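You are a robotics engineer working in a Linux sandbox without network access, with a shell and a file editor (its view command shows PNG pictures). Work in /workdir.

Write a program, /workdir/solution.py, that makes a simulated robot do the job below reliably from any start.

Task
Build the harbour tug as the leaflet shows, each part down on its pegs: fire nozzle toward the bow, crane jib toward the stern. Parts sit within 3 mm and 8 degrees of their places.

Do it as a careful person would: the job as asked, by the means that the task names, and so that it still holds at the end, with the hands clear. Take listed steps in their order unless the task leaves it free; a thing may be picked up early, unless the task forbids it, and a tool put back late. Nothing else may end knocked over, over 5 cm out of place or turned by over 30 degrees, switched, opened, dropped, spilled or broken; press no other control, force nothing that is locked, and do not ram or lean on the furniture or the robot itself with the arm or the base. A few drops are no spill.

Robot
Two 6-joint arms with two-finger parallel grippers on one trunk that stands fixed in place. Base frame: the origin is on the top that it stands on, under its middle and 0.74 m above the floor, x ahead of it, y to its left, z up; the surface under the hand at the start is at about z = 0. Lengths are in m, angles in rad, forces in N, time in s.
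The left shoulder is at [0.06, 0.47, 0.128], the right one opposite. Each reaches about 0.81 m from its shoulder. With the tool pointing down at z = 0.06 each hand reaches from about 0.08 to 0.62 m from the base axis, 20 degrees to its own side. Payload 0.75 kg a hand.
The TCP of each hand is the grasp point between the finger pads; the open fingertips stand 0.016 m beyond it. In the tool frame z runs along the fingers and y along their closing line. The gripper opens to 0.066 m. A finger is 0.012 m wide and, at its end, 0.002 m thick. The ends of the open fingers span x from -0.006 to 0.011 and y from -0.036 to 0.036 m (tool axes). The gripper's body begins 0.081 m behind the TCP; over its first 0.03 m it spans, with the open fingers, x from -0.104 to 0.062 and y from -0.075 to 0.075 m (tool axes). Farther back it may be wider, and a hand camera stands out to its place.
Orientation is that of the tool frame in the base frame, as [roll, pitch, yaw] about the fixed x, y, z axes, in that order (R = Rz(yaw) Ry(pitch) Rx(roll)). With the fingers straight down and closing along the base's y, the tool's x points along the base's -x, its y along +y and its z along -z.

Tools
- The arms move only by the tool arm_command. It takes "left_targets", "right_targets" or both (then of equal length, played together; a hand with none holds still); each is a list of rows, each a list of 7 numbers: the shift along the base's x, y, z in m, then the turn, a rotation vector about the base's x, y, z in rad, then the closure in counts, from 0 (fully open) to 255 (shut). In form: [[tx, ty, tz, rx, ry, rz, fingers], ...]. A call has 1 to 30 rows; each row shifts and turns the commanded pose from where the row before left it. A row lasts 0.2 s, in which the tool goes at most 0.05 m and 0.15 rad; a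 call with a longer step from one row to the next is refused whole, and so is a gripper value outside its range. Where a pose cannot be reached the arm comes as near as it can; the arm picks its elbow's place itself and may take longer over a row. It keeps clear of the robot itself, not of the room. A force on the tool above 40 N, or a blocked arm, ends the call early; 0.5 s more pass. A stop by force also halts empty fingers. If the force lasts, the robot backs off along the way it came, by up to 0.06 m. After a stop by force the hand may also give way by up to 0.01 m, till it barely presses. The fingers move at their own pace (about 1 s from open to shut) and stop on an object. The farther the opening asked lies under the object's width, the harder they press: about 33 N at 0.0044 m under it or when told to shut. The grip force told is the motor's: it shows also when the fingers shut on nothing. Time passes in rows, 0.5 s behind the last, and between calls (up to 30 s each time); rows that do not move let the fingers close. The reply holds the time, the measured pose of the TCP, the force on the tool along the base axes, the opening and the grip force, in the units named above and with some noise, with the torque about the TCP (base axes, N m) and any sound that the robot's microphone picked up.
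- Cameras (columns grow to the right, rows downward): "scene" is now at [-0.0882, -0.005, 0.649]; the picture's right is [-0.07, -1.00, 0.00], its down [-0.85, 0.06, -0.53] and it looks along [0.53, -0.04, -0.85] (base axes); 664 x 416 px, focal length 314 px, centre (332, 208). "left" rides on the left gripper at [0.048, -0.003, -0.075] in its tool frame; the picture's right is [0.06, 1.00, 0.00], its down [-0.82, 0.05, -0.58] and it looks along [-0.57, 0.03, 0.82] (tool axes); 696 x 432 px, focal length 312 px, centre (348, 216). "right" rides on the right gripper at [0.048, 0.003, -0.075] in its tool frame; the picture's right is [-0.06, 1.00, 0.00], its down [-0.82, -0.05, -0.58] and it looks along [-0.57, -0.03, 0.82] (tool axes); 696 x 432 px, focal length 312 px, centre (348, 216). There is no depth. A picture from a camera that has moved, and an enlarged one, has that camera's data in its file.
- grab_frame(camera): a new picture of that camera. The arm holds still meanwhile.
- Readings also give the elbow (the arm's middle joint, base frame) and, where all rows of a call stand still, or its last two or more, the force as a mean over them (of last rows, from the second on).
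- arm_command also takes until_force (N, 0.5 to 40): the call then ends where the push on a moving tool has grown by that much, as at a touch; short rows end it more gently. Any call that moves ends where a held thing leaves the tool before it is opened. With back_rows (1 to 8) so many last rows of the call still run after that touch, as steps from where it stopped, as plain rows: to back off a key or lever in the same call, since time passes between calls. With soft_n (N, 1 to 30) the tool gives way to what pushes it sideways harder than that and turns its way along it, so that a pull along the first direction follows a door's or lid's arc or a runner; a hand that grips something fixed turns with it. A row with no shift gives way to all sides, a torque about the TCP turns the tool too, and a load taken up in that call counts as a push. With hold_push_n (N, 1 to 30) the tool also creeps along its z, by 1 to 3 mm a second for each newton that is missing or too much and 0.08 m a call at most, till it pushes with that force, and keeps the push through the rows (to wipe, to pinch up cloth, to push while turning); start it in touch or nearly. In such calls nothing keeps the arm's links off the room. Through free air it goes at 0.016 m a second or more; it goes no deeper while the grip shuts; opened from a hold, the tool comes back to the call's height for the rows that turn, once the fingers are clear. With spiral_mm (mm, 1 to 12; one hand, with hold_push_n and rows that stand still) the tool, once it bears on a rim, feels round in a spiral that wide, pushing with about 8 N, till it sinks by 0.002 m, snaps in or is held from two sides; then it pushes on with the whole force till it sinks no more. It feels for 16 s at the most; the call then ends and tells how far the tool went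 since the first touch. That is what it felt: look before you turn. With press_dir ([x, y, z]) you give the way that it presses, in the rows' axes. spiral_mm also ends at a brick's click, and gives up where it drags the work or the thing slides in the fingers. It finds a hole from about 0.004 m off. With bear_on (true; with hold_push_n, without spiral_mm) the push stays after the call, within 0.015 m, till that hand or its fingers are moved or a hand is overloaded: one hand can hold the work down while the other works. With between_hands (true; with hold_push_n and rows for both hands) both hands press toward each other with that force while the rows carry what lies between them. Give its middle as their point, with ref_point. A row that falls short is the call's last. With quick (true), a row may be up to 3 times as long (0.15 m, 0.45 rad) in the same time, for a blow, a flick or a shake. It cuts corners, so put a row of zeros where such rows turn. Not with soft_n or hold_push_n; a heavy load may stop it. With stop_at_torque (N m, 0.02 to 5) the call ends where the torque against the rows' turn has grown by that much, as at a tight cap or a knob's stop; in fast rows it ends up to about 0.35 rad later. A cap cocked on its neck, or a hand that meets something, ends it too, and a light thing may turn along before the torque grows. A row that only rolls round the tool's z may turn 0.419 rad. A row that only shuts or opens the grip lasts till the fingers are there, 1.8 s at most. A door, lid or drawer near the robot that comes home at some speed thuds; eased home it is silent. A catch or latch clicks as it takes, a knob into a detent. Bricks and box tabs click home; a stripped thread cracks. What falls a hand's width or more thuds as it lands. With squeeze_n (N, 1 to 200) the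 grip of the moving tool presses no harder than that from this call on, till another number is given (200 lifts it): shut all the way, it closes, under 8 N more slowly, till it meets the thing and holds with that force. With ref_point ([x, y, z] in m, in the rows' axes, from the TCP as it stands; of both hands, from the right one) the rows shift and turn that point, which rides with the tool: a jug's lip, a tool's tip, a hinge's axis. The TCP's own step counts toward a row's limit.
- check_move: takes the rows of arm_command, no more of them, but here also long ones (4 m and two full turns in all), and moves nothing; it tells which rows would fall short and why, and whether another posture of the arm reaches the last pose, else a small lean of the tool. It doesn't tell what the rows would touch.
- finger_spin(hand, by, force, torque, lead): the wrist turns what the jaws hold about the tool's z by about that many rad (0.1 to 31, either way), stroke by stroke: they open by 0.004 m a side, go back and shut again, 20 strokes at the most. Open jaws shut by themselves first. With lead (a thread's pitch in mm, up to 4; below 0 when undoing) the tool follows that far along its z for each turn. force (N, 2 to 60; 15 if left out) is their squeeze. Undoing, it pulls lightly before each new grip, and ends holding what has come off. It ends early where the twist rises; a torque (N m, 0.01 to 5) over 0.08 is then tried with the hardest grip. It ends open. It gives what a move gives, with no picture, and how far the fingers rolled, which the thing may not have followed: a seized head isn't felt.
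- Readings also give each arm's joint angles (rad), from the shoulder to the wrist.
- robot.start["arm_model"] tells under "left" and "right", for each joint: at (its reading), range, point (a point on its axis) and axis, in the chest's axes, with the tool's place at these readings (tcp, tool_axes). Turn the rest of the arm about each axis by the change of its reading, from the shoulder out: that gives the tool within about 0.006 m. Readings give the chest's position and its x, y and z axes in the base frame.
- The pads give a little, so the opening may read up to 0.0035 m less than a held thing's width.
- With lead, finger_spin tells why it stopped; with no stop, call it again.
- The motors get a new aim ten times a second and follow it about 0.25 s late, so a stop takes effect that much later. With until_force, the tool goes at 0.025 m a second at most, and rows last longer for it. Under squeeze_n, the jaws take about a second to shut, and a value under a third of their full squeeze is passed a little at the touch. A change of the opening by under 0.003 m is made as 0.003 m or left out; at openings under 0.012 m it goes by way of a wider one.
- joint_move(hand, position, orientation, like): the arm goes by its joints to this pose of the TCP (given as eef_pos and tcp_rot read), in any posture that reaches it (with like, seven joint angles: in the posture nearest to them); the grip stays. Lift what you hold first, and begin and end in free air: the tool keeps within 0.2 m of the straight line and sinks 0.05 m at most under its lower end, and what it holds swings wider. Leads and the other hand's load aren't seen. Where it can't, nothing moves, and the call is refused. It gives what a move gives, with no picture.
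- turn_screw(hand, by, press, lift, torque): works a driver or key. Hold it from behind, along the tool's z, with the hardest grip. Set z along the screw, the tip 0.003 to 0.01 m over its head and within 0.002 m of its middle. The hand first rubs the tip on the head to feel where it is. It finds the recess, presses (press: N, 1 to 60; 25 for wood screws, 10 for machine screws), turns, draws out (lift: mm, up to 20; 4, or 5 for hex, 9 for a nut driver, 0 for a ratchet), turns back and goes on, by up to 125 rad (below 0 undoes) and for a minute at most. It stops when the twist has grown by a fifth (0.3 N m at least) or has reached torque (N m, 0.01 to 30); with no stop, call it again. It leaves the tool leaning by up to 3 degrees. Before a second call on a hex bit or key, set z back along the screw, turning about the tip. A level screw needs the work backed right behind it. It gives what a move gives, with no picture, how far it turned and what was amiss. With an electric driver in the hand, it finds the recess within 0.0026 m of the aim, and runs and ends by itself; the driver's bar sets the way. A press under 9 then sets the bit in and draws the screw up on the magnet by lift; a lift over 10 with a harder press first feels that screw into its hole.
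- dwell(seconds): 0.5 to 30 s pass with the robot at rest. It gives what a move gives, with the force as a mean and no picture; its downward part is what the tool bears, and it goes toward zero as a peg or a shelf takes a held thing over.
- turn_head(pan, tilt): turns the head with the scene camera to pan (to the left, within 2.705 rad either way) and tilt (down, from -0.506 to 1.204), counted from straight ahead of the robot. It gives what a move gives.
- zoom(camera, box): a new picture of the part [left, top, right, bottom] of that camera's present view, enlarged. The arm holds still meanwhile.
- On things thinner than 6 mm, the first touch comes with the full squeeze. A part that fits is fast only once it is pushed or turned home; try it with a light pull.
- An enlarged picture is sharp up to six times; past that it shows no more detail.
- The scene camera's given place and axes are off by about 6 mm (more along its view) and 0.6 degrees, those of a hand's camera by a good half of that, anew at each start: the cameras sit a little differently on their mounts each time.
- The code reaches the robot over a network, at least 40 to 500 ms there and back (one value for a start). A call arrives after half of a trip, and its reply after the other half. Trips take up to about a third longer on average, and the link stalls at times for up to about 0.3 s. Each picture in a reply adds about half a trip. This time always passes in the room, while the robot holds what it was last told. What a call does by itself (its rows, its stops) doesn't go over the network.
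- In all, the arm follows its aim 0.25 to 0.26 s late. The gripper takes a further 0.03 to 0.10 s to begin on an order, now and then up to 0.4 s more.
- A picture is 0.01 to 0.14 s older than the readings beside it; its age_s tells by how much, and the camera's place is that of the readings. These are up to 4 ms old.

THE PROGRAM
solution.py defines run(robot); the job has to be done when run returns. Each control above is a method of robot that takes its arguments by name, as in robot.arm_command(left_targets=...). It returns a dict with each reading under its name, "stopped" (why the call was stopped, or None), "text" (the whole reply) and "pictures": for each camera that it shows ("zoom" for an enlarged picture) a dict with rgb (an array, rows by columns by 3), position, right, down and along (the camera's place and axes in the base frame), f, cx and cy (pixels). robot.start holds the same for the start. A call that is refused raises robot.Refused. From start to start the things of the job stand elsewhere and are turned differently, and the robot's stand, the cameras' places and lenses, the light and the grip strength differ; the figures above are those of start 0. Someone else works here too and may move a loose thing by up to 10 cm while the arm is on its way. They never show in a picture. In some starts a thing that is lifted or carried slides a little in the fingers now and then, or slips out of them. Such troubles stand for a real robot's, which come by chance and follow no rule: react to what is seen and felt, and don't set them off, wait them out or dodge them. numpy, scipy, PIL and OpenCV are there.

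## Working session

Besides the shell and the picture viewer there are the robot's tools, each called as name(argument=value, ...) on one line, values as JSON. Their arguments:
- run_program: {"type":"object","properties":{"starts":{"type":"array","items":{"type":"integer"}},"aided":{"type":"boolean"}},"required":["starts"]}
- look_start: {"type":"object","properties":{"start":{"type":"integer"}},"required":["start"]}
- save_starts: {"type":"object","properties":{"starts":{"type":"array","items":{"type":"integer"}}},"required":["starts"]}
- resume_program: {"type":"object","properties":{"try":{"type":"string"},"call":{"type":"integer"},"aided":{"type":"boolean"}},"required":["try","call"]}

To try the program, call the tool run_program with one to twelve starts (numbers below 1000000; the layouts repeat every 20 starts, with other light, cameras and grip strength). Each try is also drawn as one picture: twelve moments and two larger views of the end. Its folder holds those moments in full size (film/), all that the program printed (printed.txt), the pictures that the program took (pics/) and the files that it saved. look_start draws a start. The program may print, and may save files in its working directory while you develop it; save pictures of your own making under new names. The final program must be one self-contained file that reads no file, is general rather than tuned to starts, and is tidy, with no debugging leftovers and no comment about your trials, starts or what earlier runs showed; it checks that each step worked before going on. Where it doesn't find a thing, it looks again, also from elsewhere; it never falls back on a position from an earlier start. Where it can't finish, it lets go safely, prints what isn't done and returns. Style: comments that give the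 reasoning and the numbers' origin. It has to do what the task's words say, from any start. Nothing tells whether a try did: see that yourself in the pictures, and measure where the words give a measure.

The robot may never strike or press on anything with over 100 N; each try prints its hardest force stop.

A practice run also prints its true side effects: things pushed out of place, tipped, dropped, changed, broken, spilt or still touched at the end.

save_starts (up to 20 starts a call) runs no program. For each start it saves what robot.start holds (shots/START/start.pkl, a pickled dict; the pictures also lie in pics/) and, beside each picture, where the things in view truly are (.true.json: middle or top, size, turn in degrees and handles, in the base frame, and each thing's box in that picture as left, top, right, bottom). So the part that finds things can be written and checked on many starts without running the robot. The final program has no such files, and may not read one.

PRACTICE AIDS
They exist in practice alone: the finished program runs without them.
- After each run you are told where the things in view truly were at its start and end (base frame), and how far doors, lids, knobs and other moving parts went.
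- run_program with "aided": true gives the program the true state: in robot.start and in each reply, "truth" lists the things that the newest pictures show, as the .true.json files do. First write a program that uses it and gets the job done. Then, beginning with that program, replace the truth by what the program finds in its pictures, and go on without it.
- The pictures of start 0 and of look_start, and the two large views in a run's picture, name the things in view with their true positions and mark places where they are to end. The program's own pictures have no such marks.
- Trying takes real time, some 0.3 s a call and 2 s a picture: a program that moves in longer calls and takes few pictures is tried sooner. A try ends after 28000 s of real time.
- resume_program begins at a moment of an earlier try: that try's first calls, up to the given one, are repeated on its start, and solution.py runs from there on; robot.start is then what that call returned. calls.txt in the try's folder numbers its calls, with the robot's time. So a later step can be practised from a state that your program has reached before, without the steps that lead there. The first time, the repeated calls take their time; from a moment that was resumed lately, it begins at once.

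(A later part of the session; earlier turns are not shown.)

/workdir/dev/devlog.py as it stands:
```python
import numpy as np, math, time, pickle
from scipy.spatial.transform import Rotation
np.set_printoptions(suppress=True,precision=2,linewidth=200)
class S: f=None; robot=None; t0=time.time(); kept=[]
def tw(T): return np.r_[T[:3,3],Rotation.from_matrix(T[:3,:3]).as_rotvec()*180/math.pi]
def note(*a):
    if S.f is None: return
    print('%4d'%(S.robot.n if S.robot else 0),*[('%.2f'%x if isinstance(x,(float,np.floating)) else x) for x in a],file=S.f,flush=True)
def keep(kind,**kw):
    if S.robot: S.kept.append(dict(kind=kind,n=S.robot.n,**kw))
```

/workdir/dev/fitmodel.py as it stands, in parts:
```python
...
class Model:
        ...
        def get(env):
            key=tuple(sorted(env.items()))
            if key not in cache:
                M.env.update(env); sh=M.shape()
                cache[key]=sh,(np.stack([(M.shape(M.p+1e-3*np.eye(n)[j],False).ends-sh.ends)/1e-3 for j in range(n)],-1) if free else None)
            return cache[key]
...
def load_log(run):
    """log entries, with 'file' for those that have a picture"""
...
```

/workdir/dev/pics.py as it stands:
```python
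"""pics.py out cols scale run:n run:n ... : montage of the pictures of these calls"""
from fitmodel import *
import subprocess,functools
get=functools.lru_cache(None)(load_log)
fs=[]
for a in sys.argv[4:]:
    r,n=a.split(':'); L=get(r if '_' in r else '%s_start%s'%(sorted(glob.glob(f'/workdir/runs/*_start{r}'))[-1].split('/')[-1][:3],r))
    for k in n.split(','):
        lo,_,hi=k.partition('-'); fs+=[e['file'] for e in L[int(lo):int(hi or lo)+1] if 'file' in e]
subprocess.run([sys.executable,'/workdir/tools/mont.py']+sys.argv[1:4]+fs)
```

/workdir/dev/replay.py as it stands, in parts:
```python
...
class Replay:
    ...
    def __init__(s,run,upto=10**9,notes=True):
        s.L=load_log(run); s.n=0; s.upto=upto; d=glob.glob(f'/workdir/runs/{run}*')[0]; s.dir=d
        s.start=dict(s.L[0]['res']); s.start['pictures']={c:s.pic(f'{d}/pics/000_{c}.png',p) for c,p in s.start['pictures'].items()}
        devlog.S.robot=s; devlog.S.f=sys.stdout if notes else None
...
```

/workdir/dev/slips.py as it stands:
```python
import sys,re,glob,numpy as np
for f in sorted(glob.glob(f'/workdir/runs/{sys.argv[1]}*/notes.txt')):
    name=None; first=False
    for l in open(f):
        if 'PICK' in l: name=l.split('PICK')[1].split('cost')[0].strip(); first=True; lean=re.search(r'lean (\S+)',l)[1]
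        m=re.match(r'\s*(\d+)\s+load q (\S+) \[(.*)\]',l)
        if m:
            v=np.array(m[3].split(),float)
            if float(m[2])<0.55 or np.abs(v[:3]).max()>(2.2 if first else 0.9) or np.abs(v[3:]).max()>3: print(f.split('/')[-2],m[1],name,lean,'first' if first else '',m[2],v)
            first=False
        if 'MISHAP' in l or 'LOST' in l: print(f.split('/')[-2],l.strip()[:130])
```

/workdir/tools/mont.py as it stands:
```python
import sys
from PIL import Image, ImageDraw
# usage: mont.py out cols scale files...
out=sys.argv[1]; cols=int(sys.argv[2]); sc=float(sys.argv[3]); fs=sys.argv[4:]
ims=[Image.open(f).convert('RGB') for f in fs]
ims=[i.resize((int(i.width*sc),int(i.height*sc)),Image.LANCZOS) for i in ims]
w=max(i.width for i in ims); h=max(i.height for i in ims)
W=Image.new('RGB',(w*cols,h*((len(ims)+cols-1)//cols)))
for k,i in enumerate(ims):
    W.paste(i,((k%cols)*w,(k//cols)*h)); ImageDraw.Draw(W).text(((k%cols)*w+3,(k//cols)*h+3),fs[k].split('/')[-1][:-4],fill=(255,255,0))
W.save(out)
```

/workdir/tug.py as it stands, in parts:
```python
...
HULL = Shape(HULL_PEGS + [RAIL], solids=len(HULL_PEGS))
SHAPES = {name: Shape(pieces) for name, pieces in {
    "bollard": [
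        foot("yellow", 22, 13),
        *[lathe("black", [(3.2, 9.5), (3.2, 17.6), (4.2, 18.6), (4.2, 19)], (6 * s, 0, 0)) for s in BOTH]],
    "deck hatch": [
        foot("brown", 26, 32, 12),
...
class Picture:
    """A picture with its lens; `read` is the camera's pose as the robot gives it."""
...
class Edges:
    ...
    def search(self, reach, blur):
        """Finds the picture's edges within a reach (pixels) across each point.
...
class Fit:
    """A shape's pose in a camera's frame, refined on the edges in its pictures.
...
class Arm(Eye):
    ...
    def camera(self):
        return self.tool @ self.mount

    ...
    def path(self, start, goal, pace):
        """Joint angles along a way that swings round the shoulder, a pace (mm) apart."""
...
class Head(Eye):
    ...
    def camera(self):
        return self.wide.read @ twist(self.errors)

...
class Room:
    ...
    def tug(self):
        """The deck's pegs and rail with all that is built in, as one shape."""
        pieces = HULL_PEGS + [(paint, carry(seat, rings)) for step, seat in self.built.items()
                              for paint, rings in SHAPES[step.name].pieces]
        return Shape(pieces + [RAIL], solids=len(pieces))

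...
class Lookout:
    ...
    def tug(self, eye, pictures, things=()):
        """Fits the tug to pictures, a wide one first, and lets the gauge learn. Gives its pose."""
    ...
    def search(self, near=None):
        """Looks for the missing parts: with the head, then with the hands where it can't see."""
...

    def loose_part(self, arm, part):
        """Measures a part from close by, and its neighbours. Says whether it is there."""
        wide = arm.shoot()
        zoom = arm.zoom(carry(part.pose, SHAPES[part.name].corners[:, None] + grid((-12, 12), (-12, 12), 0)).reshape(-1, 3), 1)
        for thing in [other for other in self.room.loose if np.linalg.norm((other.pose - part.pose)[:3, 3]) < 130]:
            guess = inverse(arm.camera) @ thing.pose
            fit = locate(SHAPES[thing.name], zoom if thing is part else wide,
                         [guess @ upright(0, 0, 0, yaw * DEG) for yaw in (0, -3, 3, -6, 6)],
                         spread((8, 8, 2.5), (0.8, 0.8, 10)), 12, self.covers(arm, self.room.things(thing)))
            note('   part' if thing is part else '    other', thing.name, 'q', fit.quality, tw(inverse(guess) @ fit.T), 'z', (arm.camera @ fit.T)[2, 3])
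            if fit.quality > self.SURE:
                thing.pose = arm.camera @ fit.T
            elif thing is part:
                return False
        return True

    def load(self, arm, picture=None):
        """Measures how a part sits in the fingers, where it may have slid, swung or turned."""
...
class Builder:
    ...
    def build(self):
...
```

```bash
cd /workdir; ./py dev/slips.py 019 | cut -c1-170 | grep -v "start42 1[0-9][0-9][0-9]\|start44 [0-9]* .*first" | head -120
```

```text
019_start40 369 capstan right 0.00  0.68 [-0.2   0.17 -0.71  1.05 -6.38  0.02]
019_start40 564 lifeboat right 15.00  0.63 [-0.07  0.14  0.96 -1.19 -3.12 -0.47]
019_start40 697 deckhouse left 15.00 first 0.50 [-0.21  0.05  0.65 -0.08 -0.26 -0.28]
019_start40 697 deckhouse left 15.00  0.63 [-4.2   0.09 -0.44 -0.2  -0.38 -0.31]
019_start40 1171 MISHAP the radar doesn't sit in its place
019_start40 1352 MISHAP the radar is nowhere to be seen
019_start40 1528 MISHAP the radar is nowhere to be seen
019_start41 254 towing winch right 15.00  0.51 [-0.74  0.37  3.82 -0.1  -1.77  0.3 ]
019_start41 254 towing winch right 15.00  0.54 [-1.11 -0.27  4.79 -0.7  -4.48 -0.04]
019_start41 254 towing winch right 15.00  0.54 [-1.02 -0.31  4.49 -0.79 -4.6  -0.06]
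019_start41 258 towing winch right 15.00  0.70 [-0.39  0.25  1.06 -0.07 -0.18  0.05]
019_start41 290 capstan right 0.00  0.72 [-0.86  0.01 -2.06  0.48 -0.82 -0.  ]
019_start41 360 crane post left 15.00  0.54 [ 1.59 -0.08  1.98 -0.46  5.11  0.68]
019_start41 360 crane post left 15.00  0.47 [ 2.    0.11  0.53 -0.93 11.64  0.61]
019_start41 360 crane post left 15.00  0.48 [ 1.78  0.03  1.   -0.55 10.91  1.14]
019_start41 370 crane post left 15.00  0.46 [-0.71 -0.    1.66 -0.23  3.99  0.24]
019_start41 370 crane post left 15.00  0.61 [ 3.700e-01 -1.000e-02  3.470e+00 -4.000e-01  2.247e+01  1.200e-01]
019_start41 370 MISHAP the crane post has shifted too far in the fingers
019_start41 390 crane post left 15.00  0.74 [ 0.24  0.04  0.81 -0.27 -7.29  0.03]
019_start41 457 lifeboat right 30.00  0.81 [-1.12 -0.02  2.88 -0.07  0.54  0.02]
019_start41 538 MISHAP the left arm was stopped: stopped in row 6 (left hand): the held thing left the tool; the commanded pose is now the mea
019_start41 539 LOST near [396.89 319.13  52.75]
019_start41 708 smoke stack right 15.00  0.72 [-0.33  0.03  1.35 -0.06  0.01  0.15]
019_start41 745 smoke stack left 15.00  0.74 [-0.54 -0.01  3.65  0.12 -0.11 -0.08]
019_start41 805 mast left 30.00 first 0.26 [-1.14  1.39 -1.07  1.08  3.68 -0.78]
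019_start41 805 mast left 30.00  0.33 [-4.09  1.25  1.94  2.24  6.23 -0.28]
019_start41 805 mast left 30.00  0.41 [-2.51  0.23  0.65 17.18  6.52 25.26]
019_start41 805 MISHAP the mast is not to be seen in the fingers
019_start41 831 mast left 30.00  0.24 [-1.18 -1.62 -1.12  0.35  3.28  0.08]
019_start41 831 mast left 30.00  0.21 [ 5.19 -0.93  2.24 -0.36 19.32 -0.02]
019_start41 831 mast left 30.00  0.39 [-1.25  0.37 -0.3  16.96  7.26 24.57]
019_start41 831 MISHAP the mast is not to be seen in the fingers
019_start41 945 mast left 30.00  0.28 [-1.57  1.63 -0.73  0.73 -0.43  1.1 ]
019_start41 945 mast left 30.00  0.22 [ 9.09 -0.64  4.83 -1.44 37.9   0.13]
019_start41 945 mast left 30.00  0.74 [-6.01  0.27  6.3  16.56  6.35 25.14]
019_start42 495 MISHAP the towing winch is no longer there
019_start42 722 lifeboat right 30.00  0.41 [1.07 0.45 0.49 0.17 2.06 1.52]
019_start42 722 lifeboat right 30.00  0.65 [ 0.79  0.37 -1.42 -0.9   9.8   1.55]
019_start42 763 life raft right 0.00  0.72 [ 0.06  0.01  1.69  0.06  0.3  -0.03]
019_start42 835 life raft left 15.00 first 0.79 [-0.62  0.04 -0.03 -0.09 -5.69  0.14]
019_start42 885 MISHAP the life raft doesn't go onto its pegs
019_start42 934 life raft left 15.00  0.81 [-0.59 -0.01  1.53  0.01 -0.01 -0.02]
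019_start43 223 towing post left 0.00  0.75 [ 0.09  0.04  1.55  0.04  0.46 -0.05]
019_start44 243 MISHAP the bollard is no longer there
019_start44 324 deck hatch right 0.00  0.75 [ 0.05  0.05  3.   -0.23 -0.81 -0.  ]
019_start44 351 towing post right 15.00  0.71 [ 0.38 -0.    3.43  0.16 -0.21 -0.09]
019_start44 489 anchor windlass left 15.00  0.72 [-0.68  0.02  2.53 -0.1  -0.99  0.15]
019_start44 587 lifeboat right 15.00  0.12 [-17.06   0.28  -6.72  -0.14  -4.52   0.94]
019_start44 587 lifeboat right 15.00  0.51 [  7.59  -1.02   6.66   6.45   2.27 -40.67]
019_start44 592 lifeboat right 15.00  0.32 [ 0.54 -0.05  0.23 -0.45 -1.41  0.9 ]
019_start44 592 lifeboat right 15.00  0.75 [  2.92   0.56  -5.03   1.7  -39.55  -1.42]
019_start44 593 MISHAP the right arm was stopped: stopped in row 5 (right hand): the force on the tool passed its limit at 46 N (the readings 
019_start44 1153 MISHAP there is no free place for the lifeboat
019_start44 1712 MISHAP there is no free place for the lifeboat
019_start45 659 MISHAP the crane jib doesn't sit in its place
019_start45 857 MISHAP the crane jib is nowhere to be seen
019_start45 1042 MISHAP the crane jib is nowhere to be seen
019_start46 201 bollard left 30.00  0.67 [-0.33  0.02 -0.4   0.28  5.96 -0.29]
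019_start46 506 life raft right 0.00  0.74 [ 0.11 -0.01  2.5  -0.05 -0.02 -0.11]
019_start46 525 MISHAP the life raft is no longer there
019_start46 588 deckhouse left 30.00  0.47 [-5.45  0.01  2.74  0.03 -0.6  -0.08]
019_start46 588 deckhouse left 30.00  0.67 [-2.61  0.01  4.55 -0.02 -0.53 -0.08]
019_start46 783 roof right 0.00  0.71 [ 0.12 -0.    2.39  0.01 -0.6   0.03]
019_start46 831 MISHAP the right hand doesn't get down to the radar
019_start46 859 radar left 0.00  0.69 [-0.04  0.01  0.93 -0.02  0.24 -0.04]
019_start47 175 deck hatch right 0.00  0.78 [-0.    0.04  2.59 -0.08 -0.15 -0.05]
019_start47 674 life raft left 15.00  0.77 [-0.28 -0.02  2.88  0.1  -1.56  0.  ]
019_start47 697 MISHAP the left arm was stopped: stopped in row 6 (left hand): the held thing left the tool; the commanded pose is now the mea
019_start47 698 LOST near [310.7  334.19  51.1 ]
019_start47 710 MISHAP the deckhouse is no longer there
```

```bash
cd /workdir; ./py dev/pics.py /tmp/a.png 2 1 42:842,843,878,879; awk '$1>=885 && $1<=960' runs/019_start42/notes.txt | cut -c1-190 | grep -v "other\|route"; ./py - <<'E'
from fitmodel import *
L=load_log('019_start42')
for n in (844,845,846,848,849,855,858):
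    print(n,L[n]['res']['left_force'],L[n]['res']['text'][:150].replace('\n',' '))
E
```

```text
 885    pushed 2 [-1.58 -0.38  7.64 -0.54  0.81 -0.4 ]
 885 MISHAP the life raft doesn't go onto its pegs
 933 SET DOWN life raft [ 90. 180.   0.   0.   0.  60.]
 934    load q 0.81 [-0.59 -0.01  1.53  0.01 -0.01 -0.02]
 936    down at [ 90.81 179.89   0.22  -0.25  -0.16  59.78]
844 [0.5, -2.5, 3.1] clock: 915.0 left_eef_pos: [0.1904, -0.0762, 0.1023] left_tcp_rot: [3.082, -0.395, 0.068] left_force: [0.5, -2.5, 3.1] left_mean force: [0.17, -1.57, 
845 [-0.8, -0.1, 2.6] clock: 916.5 left_eef_pos: [0.1902, -0.0776, 0.0971] left_tcp_rot: [3.075, -0.393, 0.07] left_force: [-0.8, -0.1, 2.6] left_mean force: [-0.09, -1.08,
846 [-1.7, -0.8, 16.5] clock: 918.9 left_eef_pos: [0.1898, -0.0773, 0.0911] left_tcp_rot: [3.068, -0.405, 0.064] left_force: [-1.7, -0.8, 16.5] left_mean force: [-2.06, -1.7
848 [1.8, -13.9, -0.2] clock: 921.9 left_eef_pos: [0.19, -0.0764, 0.0984] left_tcp_rot: [3.074, -0.393, 0.073] left_force: [1.8, -13.9, -0.2] left_mean force: [1.37, -14.85,
849 [-1.7, 9.6, 10.6] clock: 924.2 left_eef_pos: [0.1895, -0.0773, 0.0914] left_tcp_rot: [3.065, -0.406, 0.073] left_force: [-1.7, 9.6, 10.6] left_mean force: [-1.26, 6.76,
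855 [-1.2, -0.7, 16.3] clock: 932.5 left_eef_pos: [0.1902, -0.0772, 0.0909] left_tcp_rot: [3.068, -0.408, 0.067] left_force: [-1.2, -0.7, 16.3] left_mean force: [-1.98, -0.6
858 [-1.0, -3.1, 17.0] clock: 938.0 left_eef_pos: [0.1902, -0.0766, 0.0913] left_tcp_rot: [3.07, -0.412, 0.07] left_force: [-1.0, -3.1, 17.0] left_mean force: [-1.26, -1.87,
```

View /tmp/a.png

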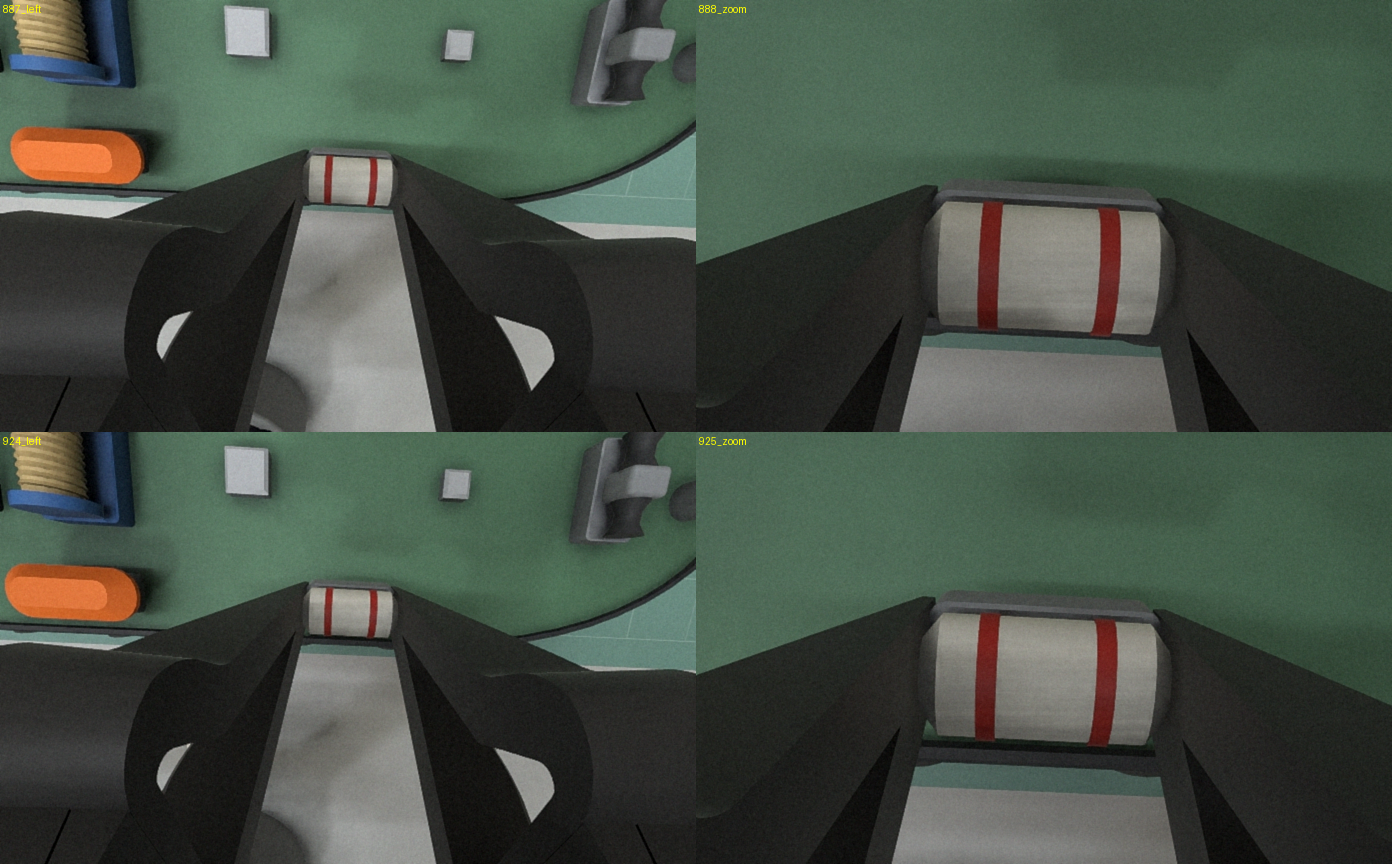

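```bash
cd /workdir; awk '$1>=936 && $1<=1040' runs/019_start42/notes.txt | cut -c1-190 | grep -v "other\|route" | head -40; grep -h "pushed\|PICK" runs/019_start4*/notes.txt | awk '/PICK/{if(n>2)print name, n, miss; name=$3" "$4" "$5" "$11" "$12" "$13; n=0; miss=0} /pushed 2 /{n++}' 
```

```text
 936    down at [ 90.81 179.89   0.22  -0.25  -0.16  59.78]
 997 PICK life raft left cost 0.40 direct True width 14 lean 15.00 at [ 90.81 179.89   0.     0.     0.    59.78] q [-1.33  0.14  2.25 -0.34  0.55 -2.18]
 999    part life raft q 0.79 [ 1.59 -0.36  0.11 -0.2   0.06  0.44] z 0.11
1001    pick miss [-0.13 -0.55 -0.96]
1002    grip gap 13.00 of 14 [ 0.05  0.12  1.33  0.1   0.17 -0.1 ]
1004    load q 0.76 [ 0.14 -0.    0.11 -0.31 -0.07  0.15]
1012    load q 0.75 [-0.04  0.    0.02 -0.17  0.09  0.06]
1012    tug left q 0.71 reach 2.72 maha 0.86 [-0.11 -0.09 -0.15  0.04 -0.06  0.04]
1012    aim moved [-0.07  0.14  0.09  0.22 -0.03 -0.1 ] q [-1.29  0.75  1.07 -0.09  1.03 -2.9 ]
1013    stage 20 [-0.11 -1.04 -0.95  0.06  0.03 -0.23]
1014    stage 12 [ 0.52 -0.68 -1.24  0.05 -0.08  0.27]
1015    pushed 2 [-0.11  0.01  0.45 -0.13  0.19  0.24]
1016    load q 0.76 [ 0.    0.02 -0.02 -0.   -0.04 -0.13]
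1016    seen [-0.1   0.04  0.47 -0.09  0.15  0.37]
1022    tug left q 0.71 reach 2.64 maha 3.33 [ 0.01  0.48 -0.17  0.16 -0.01  0.09]
1022 CHECK life raft q 0.77 [-0.26 -0.18  0.5   0.44 -0.02  0.49]
1026 PICK deckhouse left cost 0.86 direct True width 52 lean 15.00 at [ 329.21  325.13   -0.44   -0.22   -0.24 -177.86] q [-0.41  0.42  1.84 -0.14  1.09 -0.44]
1028    part deckhouse q 0.64 [-0.83  0.57  0.48  0.08 -0.05 -0.01] z 0.03
1030    pick miss [ 0.49  0.05 -0.75]
1031    grip gap 51.10 of 52 [-0.37 -0.35  0.68 -0.06  0.06  0.1 ]
1033    load q 0.67 [ 0.12  0.05  0.3   0.05 -0.04 -0.17]
1040    load q 0.66 [-0.09 -0.   -0.05 -0.04  0.02 -0.  ]
1040    tug left q 0.69 reach 2.61 maha 6.67 [ 0.14  0.05  0.32 -0.16 -0.15 -0.03]
1040    aim moved [ 0.25 -0.1  -0.26 -0.1   0.11 -0.01] q [-1.2   0.8   0.95 -0.12  1.1  -2.8 ]
radar right cost lean 0.00 at 3 0
life raft left 26 lean 15.00 10 0
```

```bash
cd /workdir; awk '$1>=570 && $1<=596' runs/019_start44/notes.txt | cut -c1-190 | grep -v "other"; ./py dev/pics.py /tmp/a.png 3 0.66 44:575-592 42:718-722 41:352-370
```

```text
 575    route right grade 0 height 147.41 pull 0
 580 PICK lifeboat right cost 12.09 direct False width 38.51 lean 15.00 at [ 184.07 -540.72    0.25    0.12    0.16   74.21] q [-0.65 -0.01  2.41  0.06  1.03  0.27]
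 582    part lifeboat q 0.80 [-4.77  1.83  0.14  0.49  0.09 -0.21] z 0.38
 584    pick miss [-0.14  1.07  0.78]
 585    grip gap 17.70 of 38.51 [ 2.05  0.81 -0.04  0.11  0.1   0.  ]
 587    load q 0.07 [-0.71  0.27 -0.56  0.12  0.29 -0.02]
 587    load q 0.12 [-17.06   0.28  -6.72  -0.14  -4.52   0.94]
 587    load q 0.51 [  7.59  -1.02   6.66   6.45   2.27 -40.67]
 587    route right grade 1 height 85.64 pull 0
 587    route right grade 0 height 105.64 pull 0
 591 SET DOWN lifeboat [  90. -240.    0.    0.    0.    0.]
 592    load q 0.32 [ 0.54 -0.05  0.23 -0.45 -1.41  0.9 ]
 592    load q 0.75 [  2.92   0.56  -5.03   1.7  -39.55  -1.42]
 593    STOP clock: 861.3
 593 MISHAP the right arm was stopped: stopped in row 5 (right hand): the force on the tool passed its limit at 46 N (the readings are from after the stop); the commanded pose is now the mea
```

View /tmp/a.png

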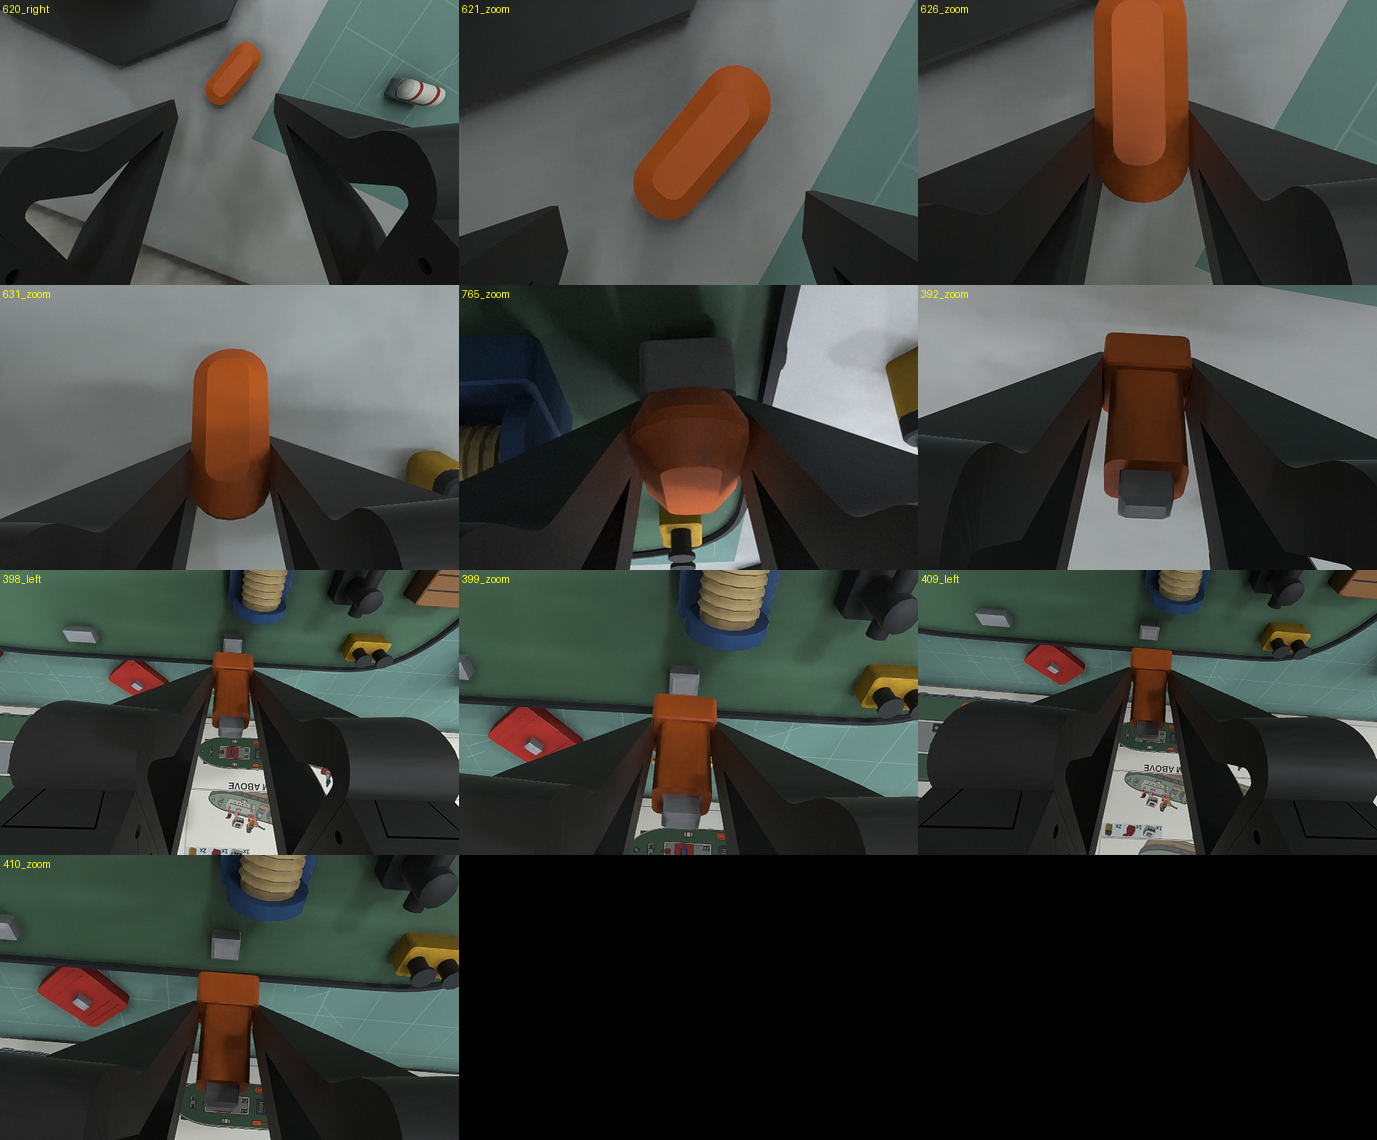

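```bash
cd /workdir; cmp tug.py runs/019_start40/tug_used.txt && echo same; mkdir -p /tmp/fits old019; cp tug.py old019/tug.py
cat > dev/collect.py <<'E'
"""collect.py run: replays a run with the code it used, and stores every close-up fit of a part"""
import sys,os,glob,shutil,inspect,tempfile
run=sys.argv[1]; d=tempfile.mkdtemp(); shutil.copy(glob.glob(f'/workdir/runs/{run}*')[0]+'/tug_used.txt',d+'/tug.py'); sys.path.insert(0,d)
import tug
from replay import *
cv2.setNumThreads(1)
OUT=[]; NAME={id(s):n for n,s in SHAPES.items()}
r=Replay(run,10**9,False)
pi=Picture.__init__
def pinit(s,data): pi(s,data); s.file=r.L[r.n].get('file'); s.n=r.n
Picture.__init__=pinit
fi=Fit.__init__
def finit(s,shape,pictures,guess,doubt,covers=(),start=None,rough=1.0):
    fi(s,shape,pictures,guess,doubt,covers,start,rough)
    st=[f.function for f in inspect.stack(0)[1:6]]
    kind=next((k for k in ('load','loose_part','check','aim') if k in st),None)
    if id(shape) in NAME and kind and pictures[0].file and 'zoom' in pictures[0].file:
        arm=b.arms[0] if np.linalg.norm(b.arms[0].camera[:3,3]-pictures[0].read[:3,3])<np.linalg.norm(b.arms[1].camera[:3,3]-pictures[0].read[:3,3]) else b.arms[1]
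        near=[(NAME.get(id(sh)) or ('hull' if sh is HULL else sh.pieces),T) for sh,T in covers if id(sh) in NAME or sh is HULL or len(sh.pieces)==2 and sh.radius<120]
        OUT.append(dict(run=run,n=pictures[0].n,name=NAME[id(shape)],kind=kind,file=pictures[0].file,T=s.T,guess=guess,doubt=doubt,q=s.quality,covers=near,mount=arm.mount,gap=arm.gap,tool=arm.tool,held=arm.load and arm.load.pose,was=arm.load_quality))
Fit.__init__=finit
b=Builder(r)
try: b.build()
except Exception as e: print('ended',repr(e))
pickle.dump(OUT,open(f'/workdir/fits/{run}.pkl','wb')); print(run,len(OUT),r.n,len(r.L))
E
mkdir -p fits; (for s in 40 41 42 43 44 45 46 47; do echo 019_start$s; done | xargs -P2 -n1 ./py dev/collect.py > /tmp/collect.log 2>&1 &) ; ls dev; cat dev/models.txt 2>/dev/null | head -30
```

```text
same
__pycache__
an1.py
an2.py
an3.py
an4.py
base.py
blob1.py
card1.py
col1.py
collect.py
devlog.py
drive.py
ed.py
exp1.py
exp2.py
exp3.py
exp4.py
exp5.py
exp6.py
exp7.py
finger.txt
fit1.py
fit2.py
fit3.py
fit4.py
fitmodel.py
hull0.txt
hull1.txt
hull2.txt
hull3.txt
kin.py
lag.py
mock.py
models0.txt
models1.txt
models1a.txt
models2.txt
models3.txt
pics.py
replay.py
scan1.py
scan2.py
selfcol.npy
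slips.py
survey.pkl
sv.py
sv2.py
sv3.py
t1.py
t2.py
t3.py
t4.py
t5.py
views1.pkl
views3.pkl
```

```bash
cd /workdir; grep -h CHECK runs/019_start4*/notes.txt | ./py -c "
import sys,re,numpy as np,collections
D=collections.defaultdict(list)
for l in sys.stdin:
    m=re.search(r'CHECK (.*) q (\S+) \[(.*)\]',l); D[m[1]].append([float(m[2])]+[float(x) for x in m[3].split()])
np.set_printoptions(precision=2,suppress=True,linewidth=200)
for k,v in D.items():
    v=np.array(v); print('%-16s'%k,len(v),'q',v[:,0].min(),v[:,0].mean().round(2),'mean',v[:,1:].mean(0),'max',np.abs(v[:,1:]).max(0))
"
```

```text
bollard          16 q 0.73 0.76 mean [-0.08 -0.01  0.52  0.03 -0.05  0.04] max [0.64 0.34 0.91 0.41 0.27 0.45]
deck hatch       8 q 0.77 0.81 mean [-0.03 -0.17  0.33 -0.06 -0.02  0.06] max [0.41 0.5  0.71 0.3  0.2  0.27]
towing post      8 q 0.63 0.68 mean [ 0.1   0.03 -0.13 -0.09 -0.05  0.04] max [0.31 0.31 0.25 0.28 0.18 0.38]
towing winch     8 q 0.63 0.68 mean [-0.12 -0.05 -0.09  0.04 -0.23  0.03] max [0.37 0.49 0.45 0.39 0.37 0.12]
capstan          8 q 0.71 0.74 mean [-0.28  0.14  1.17 -0.03 -0.13 -0.01] max [0.54 0.47 1.43 0.23 0.24 0.25]
anchor windlass  8 q 0.66 0.7 mean [ 0.05 -0.19  0.18  0.02 -0.31  0.04] max [0.5  0.51 0.41 0.26 1.57 0.35]
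crane post       8 q 0.64 0.7 mean [ 0.08  0.06  0.43  0.07 -0.05  0.03] max [0.28 0.37 0.61 0.44 0.2  0.31]
lifeboat         7 q 0.72 0.77 mean [ 0.04 -0.16  0.5  -0.25 -0.08 -0.06] max [0.55 0.36 0.74 0.3  0.36 0.23]
life raft        14 q 0.73 0.76 mean [-0.13  0.11  0.46  0.33  0.01  0.13] max [0.56 0.43 0.71 0.73 0.25 0.49]
deckhouse        7 q 0.67 0.7 mean [ 0.08 -0.01  0.   -0.1   0.02  0.  ] max [0.2  0.22 0.27 0.23 0.17 0.22]
crane jib        7 q 0.55 0.6 mean [0.02 0.08 1.6  0.01 0.4  0.08] max [0.61 0.77 2.8  0.43 1.86 0.4 ]
wheelhouse       6 q 0.66 0.69 mean [-0.18  0.25  0.22  0.18  0.05  0.03] max [0.56 0.46 0.34 0.26 0.15 0.18]
fire nozzle      6 q 0.71 0.73 mean [-0.26  0.21  0.22  0.15 -0.15  0.  ] max [0.41 0.33 0.38 0.24 0.46 0.18]
smoke stack      12 q 0.7 0.73 mean [0.08 0.15 0.14 0.15 0.01 0.03] max [0.56 0.41 0.42 0.33 0.17 0.4 ]
roof             6 q 0.64 0.69 mean [-0.34  0.05  0.17  0.02 -0.1  -0.11] max [0.69 0.32 0.34 0.11 0.27 0.46]
mast             5 q 0.68 0.72 mean [ 0.19 -0.13  0.13  0.19  0.01 -0.05] max [1.01 0.82 0.44 0.37 0.11 0.43]
radar            5 q 0.54 0.62 mean [ 0.06  0.2   0.5   0.48 -0.48  0.17] max [0.54 0.65 2.21 1.68 1.27 0.38]
```

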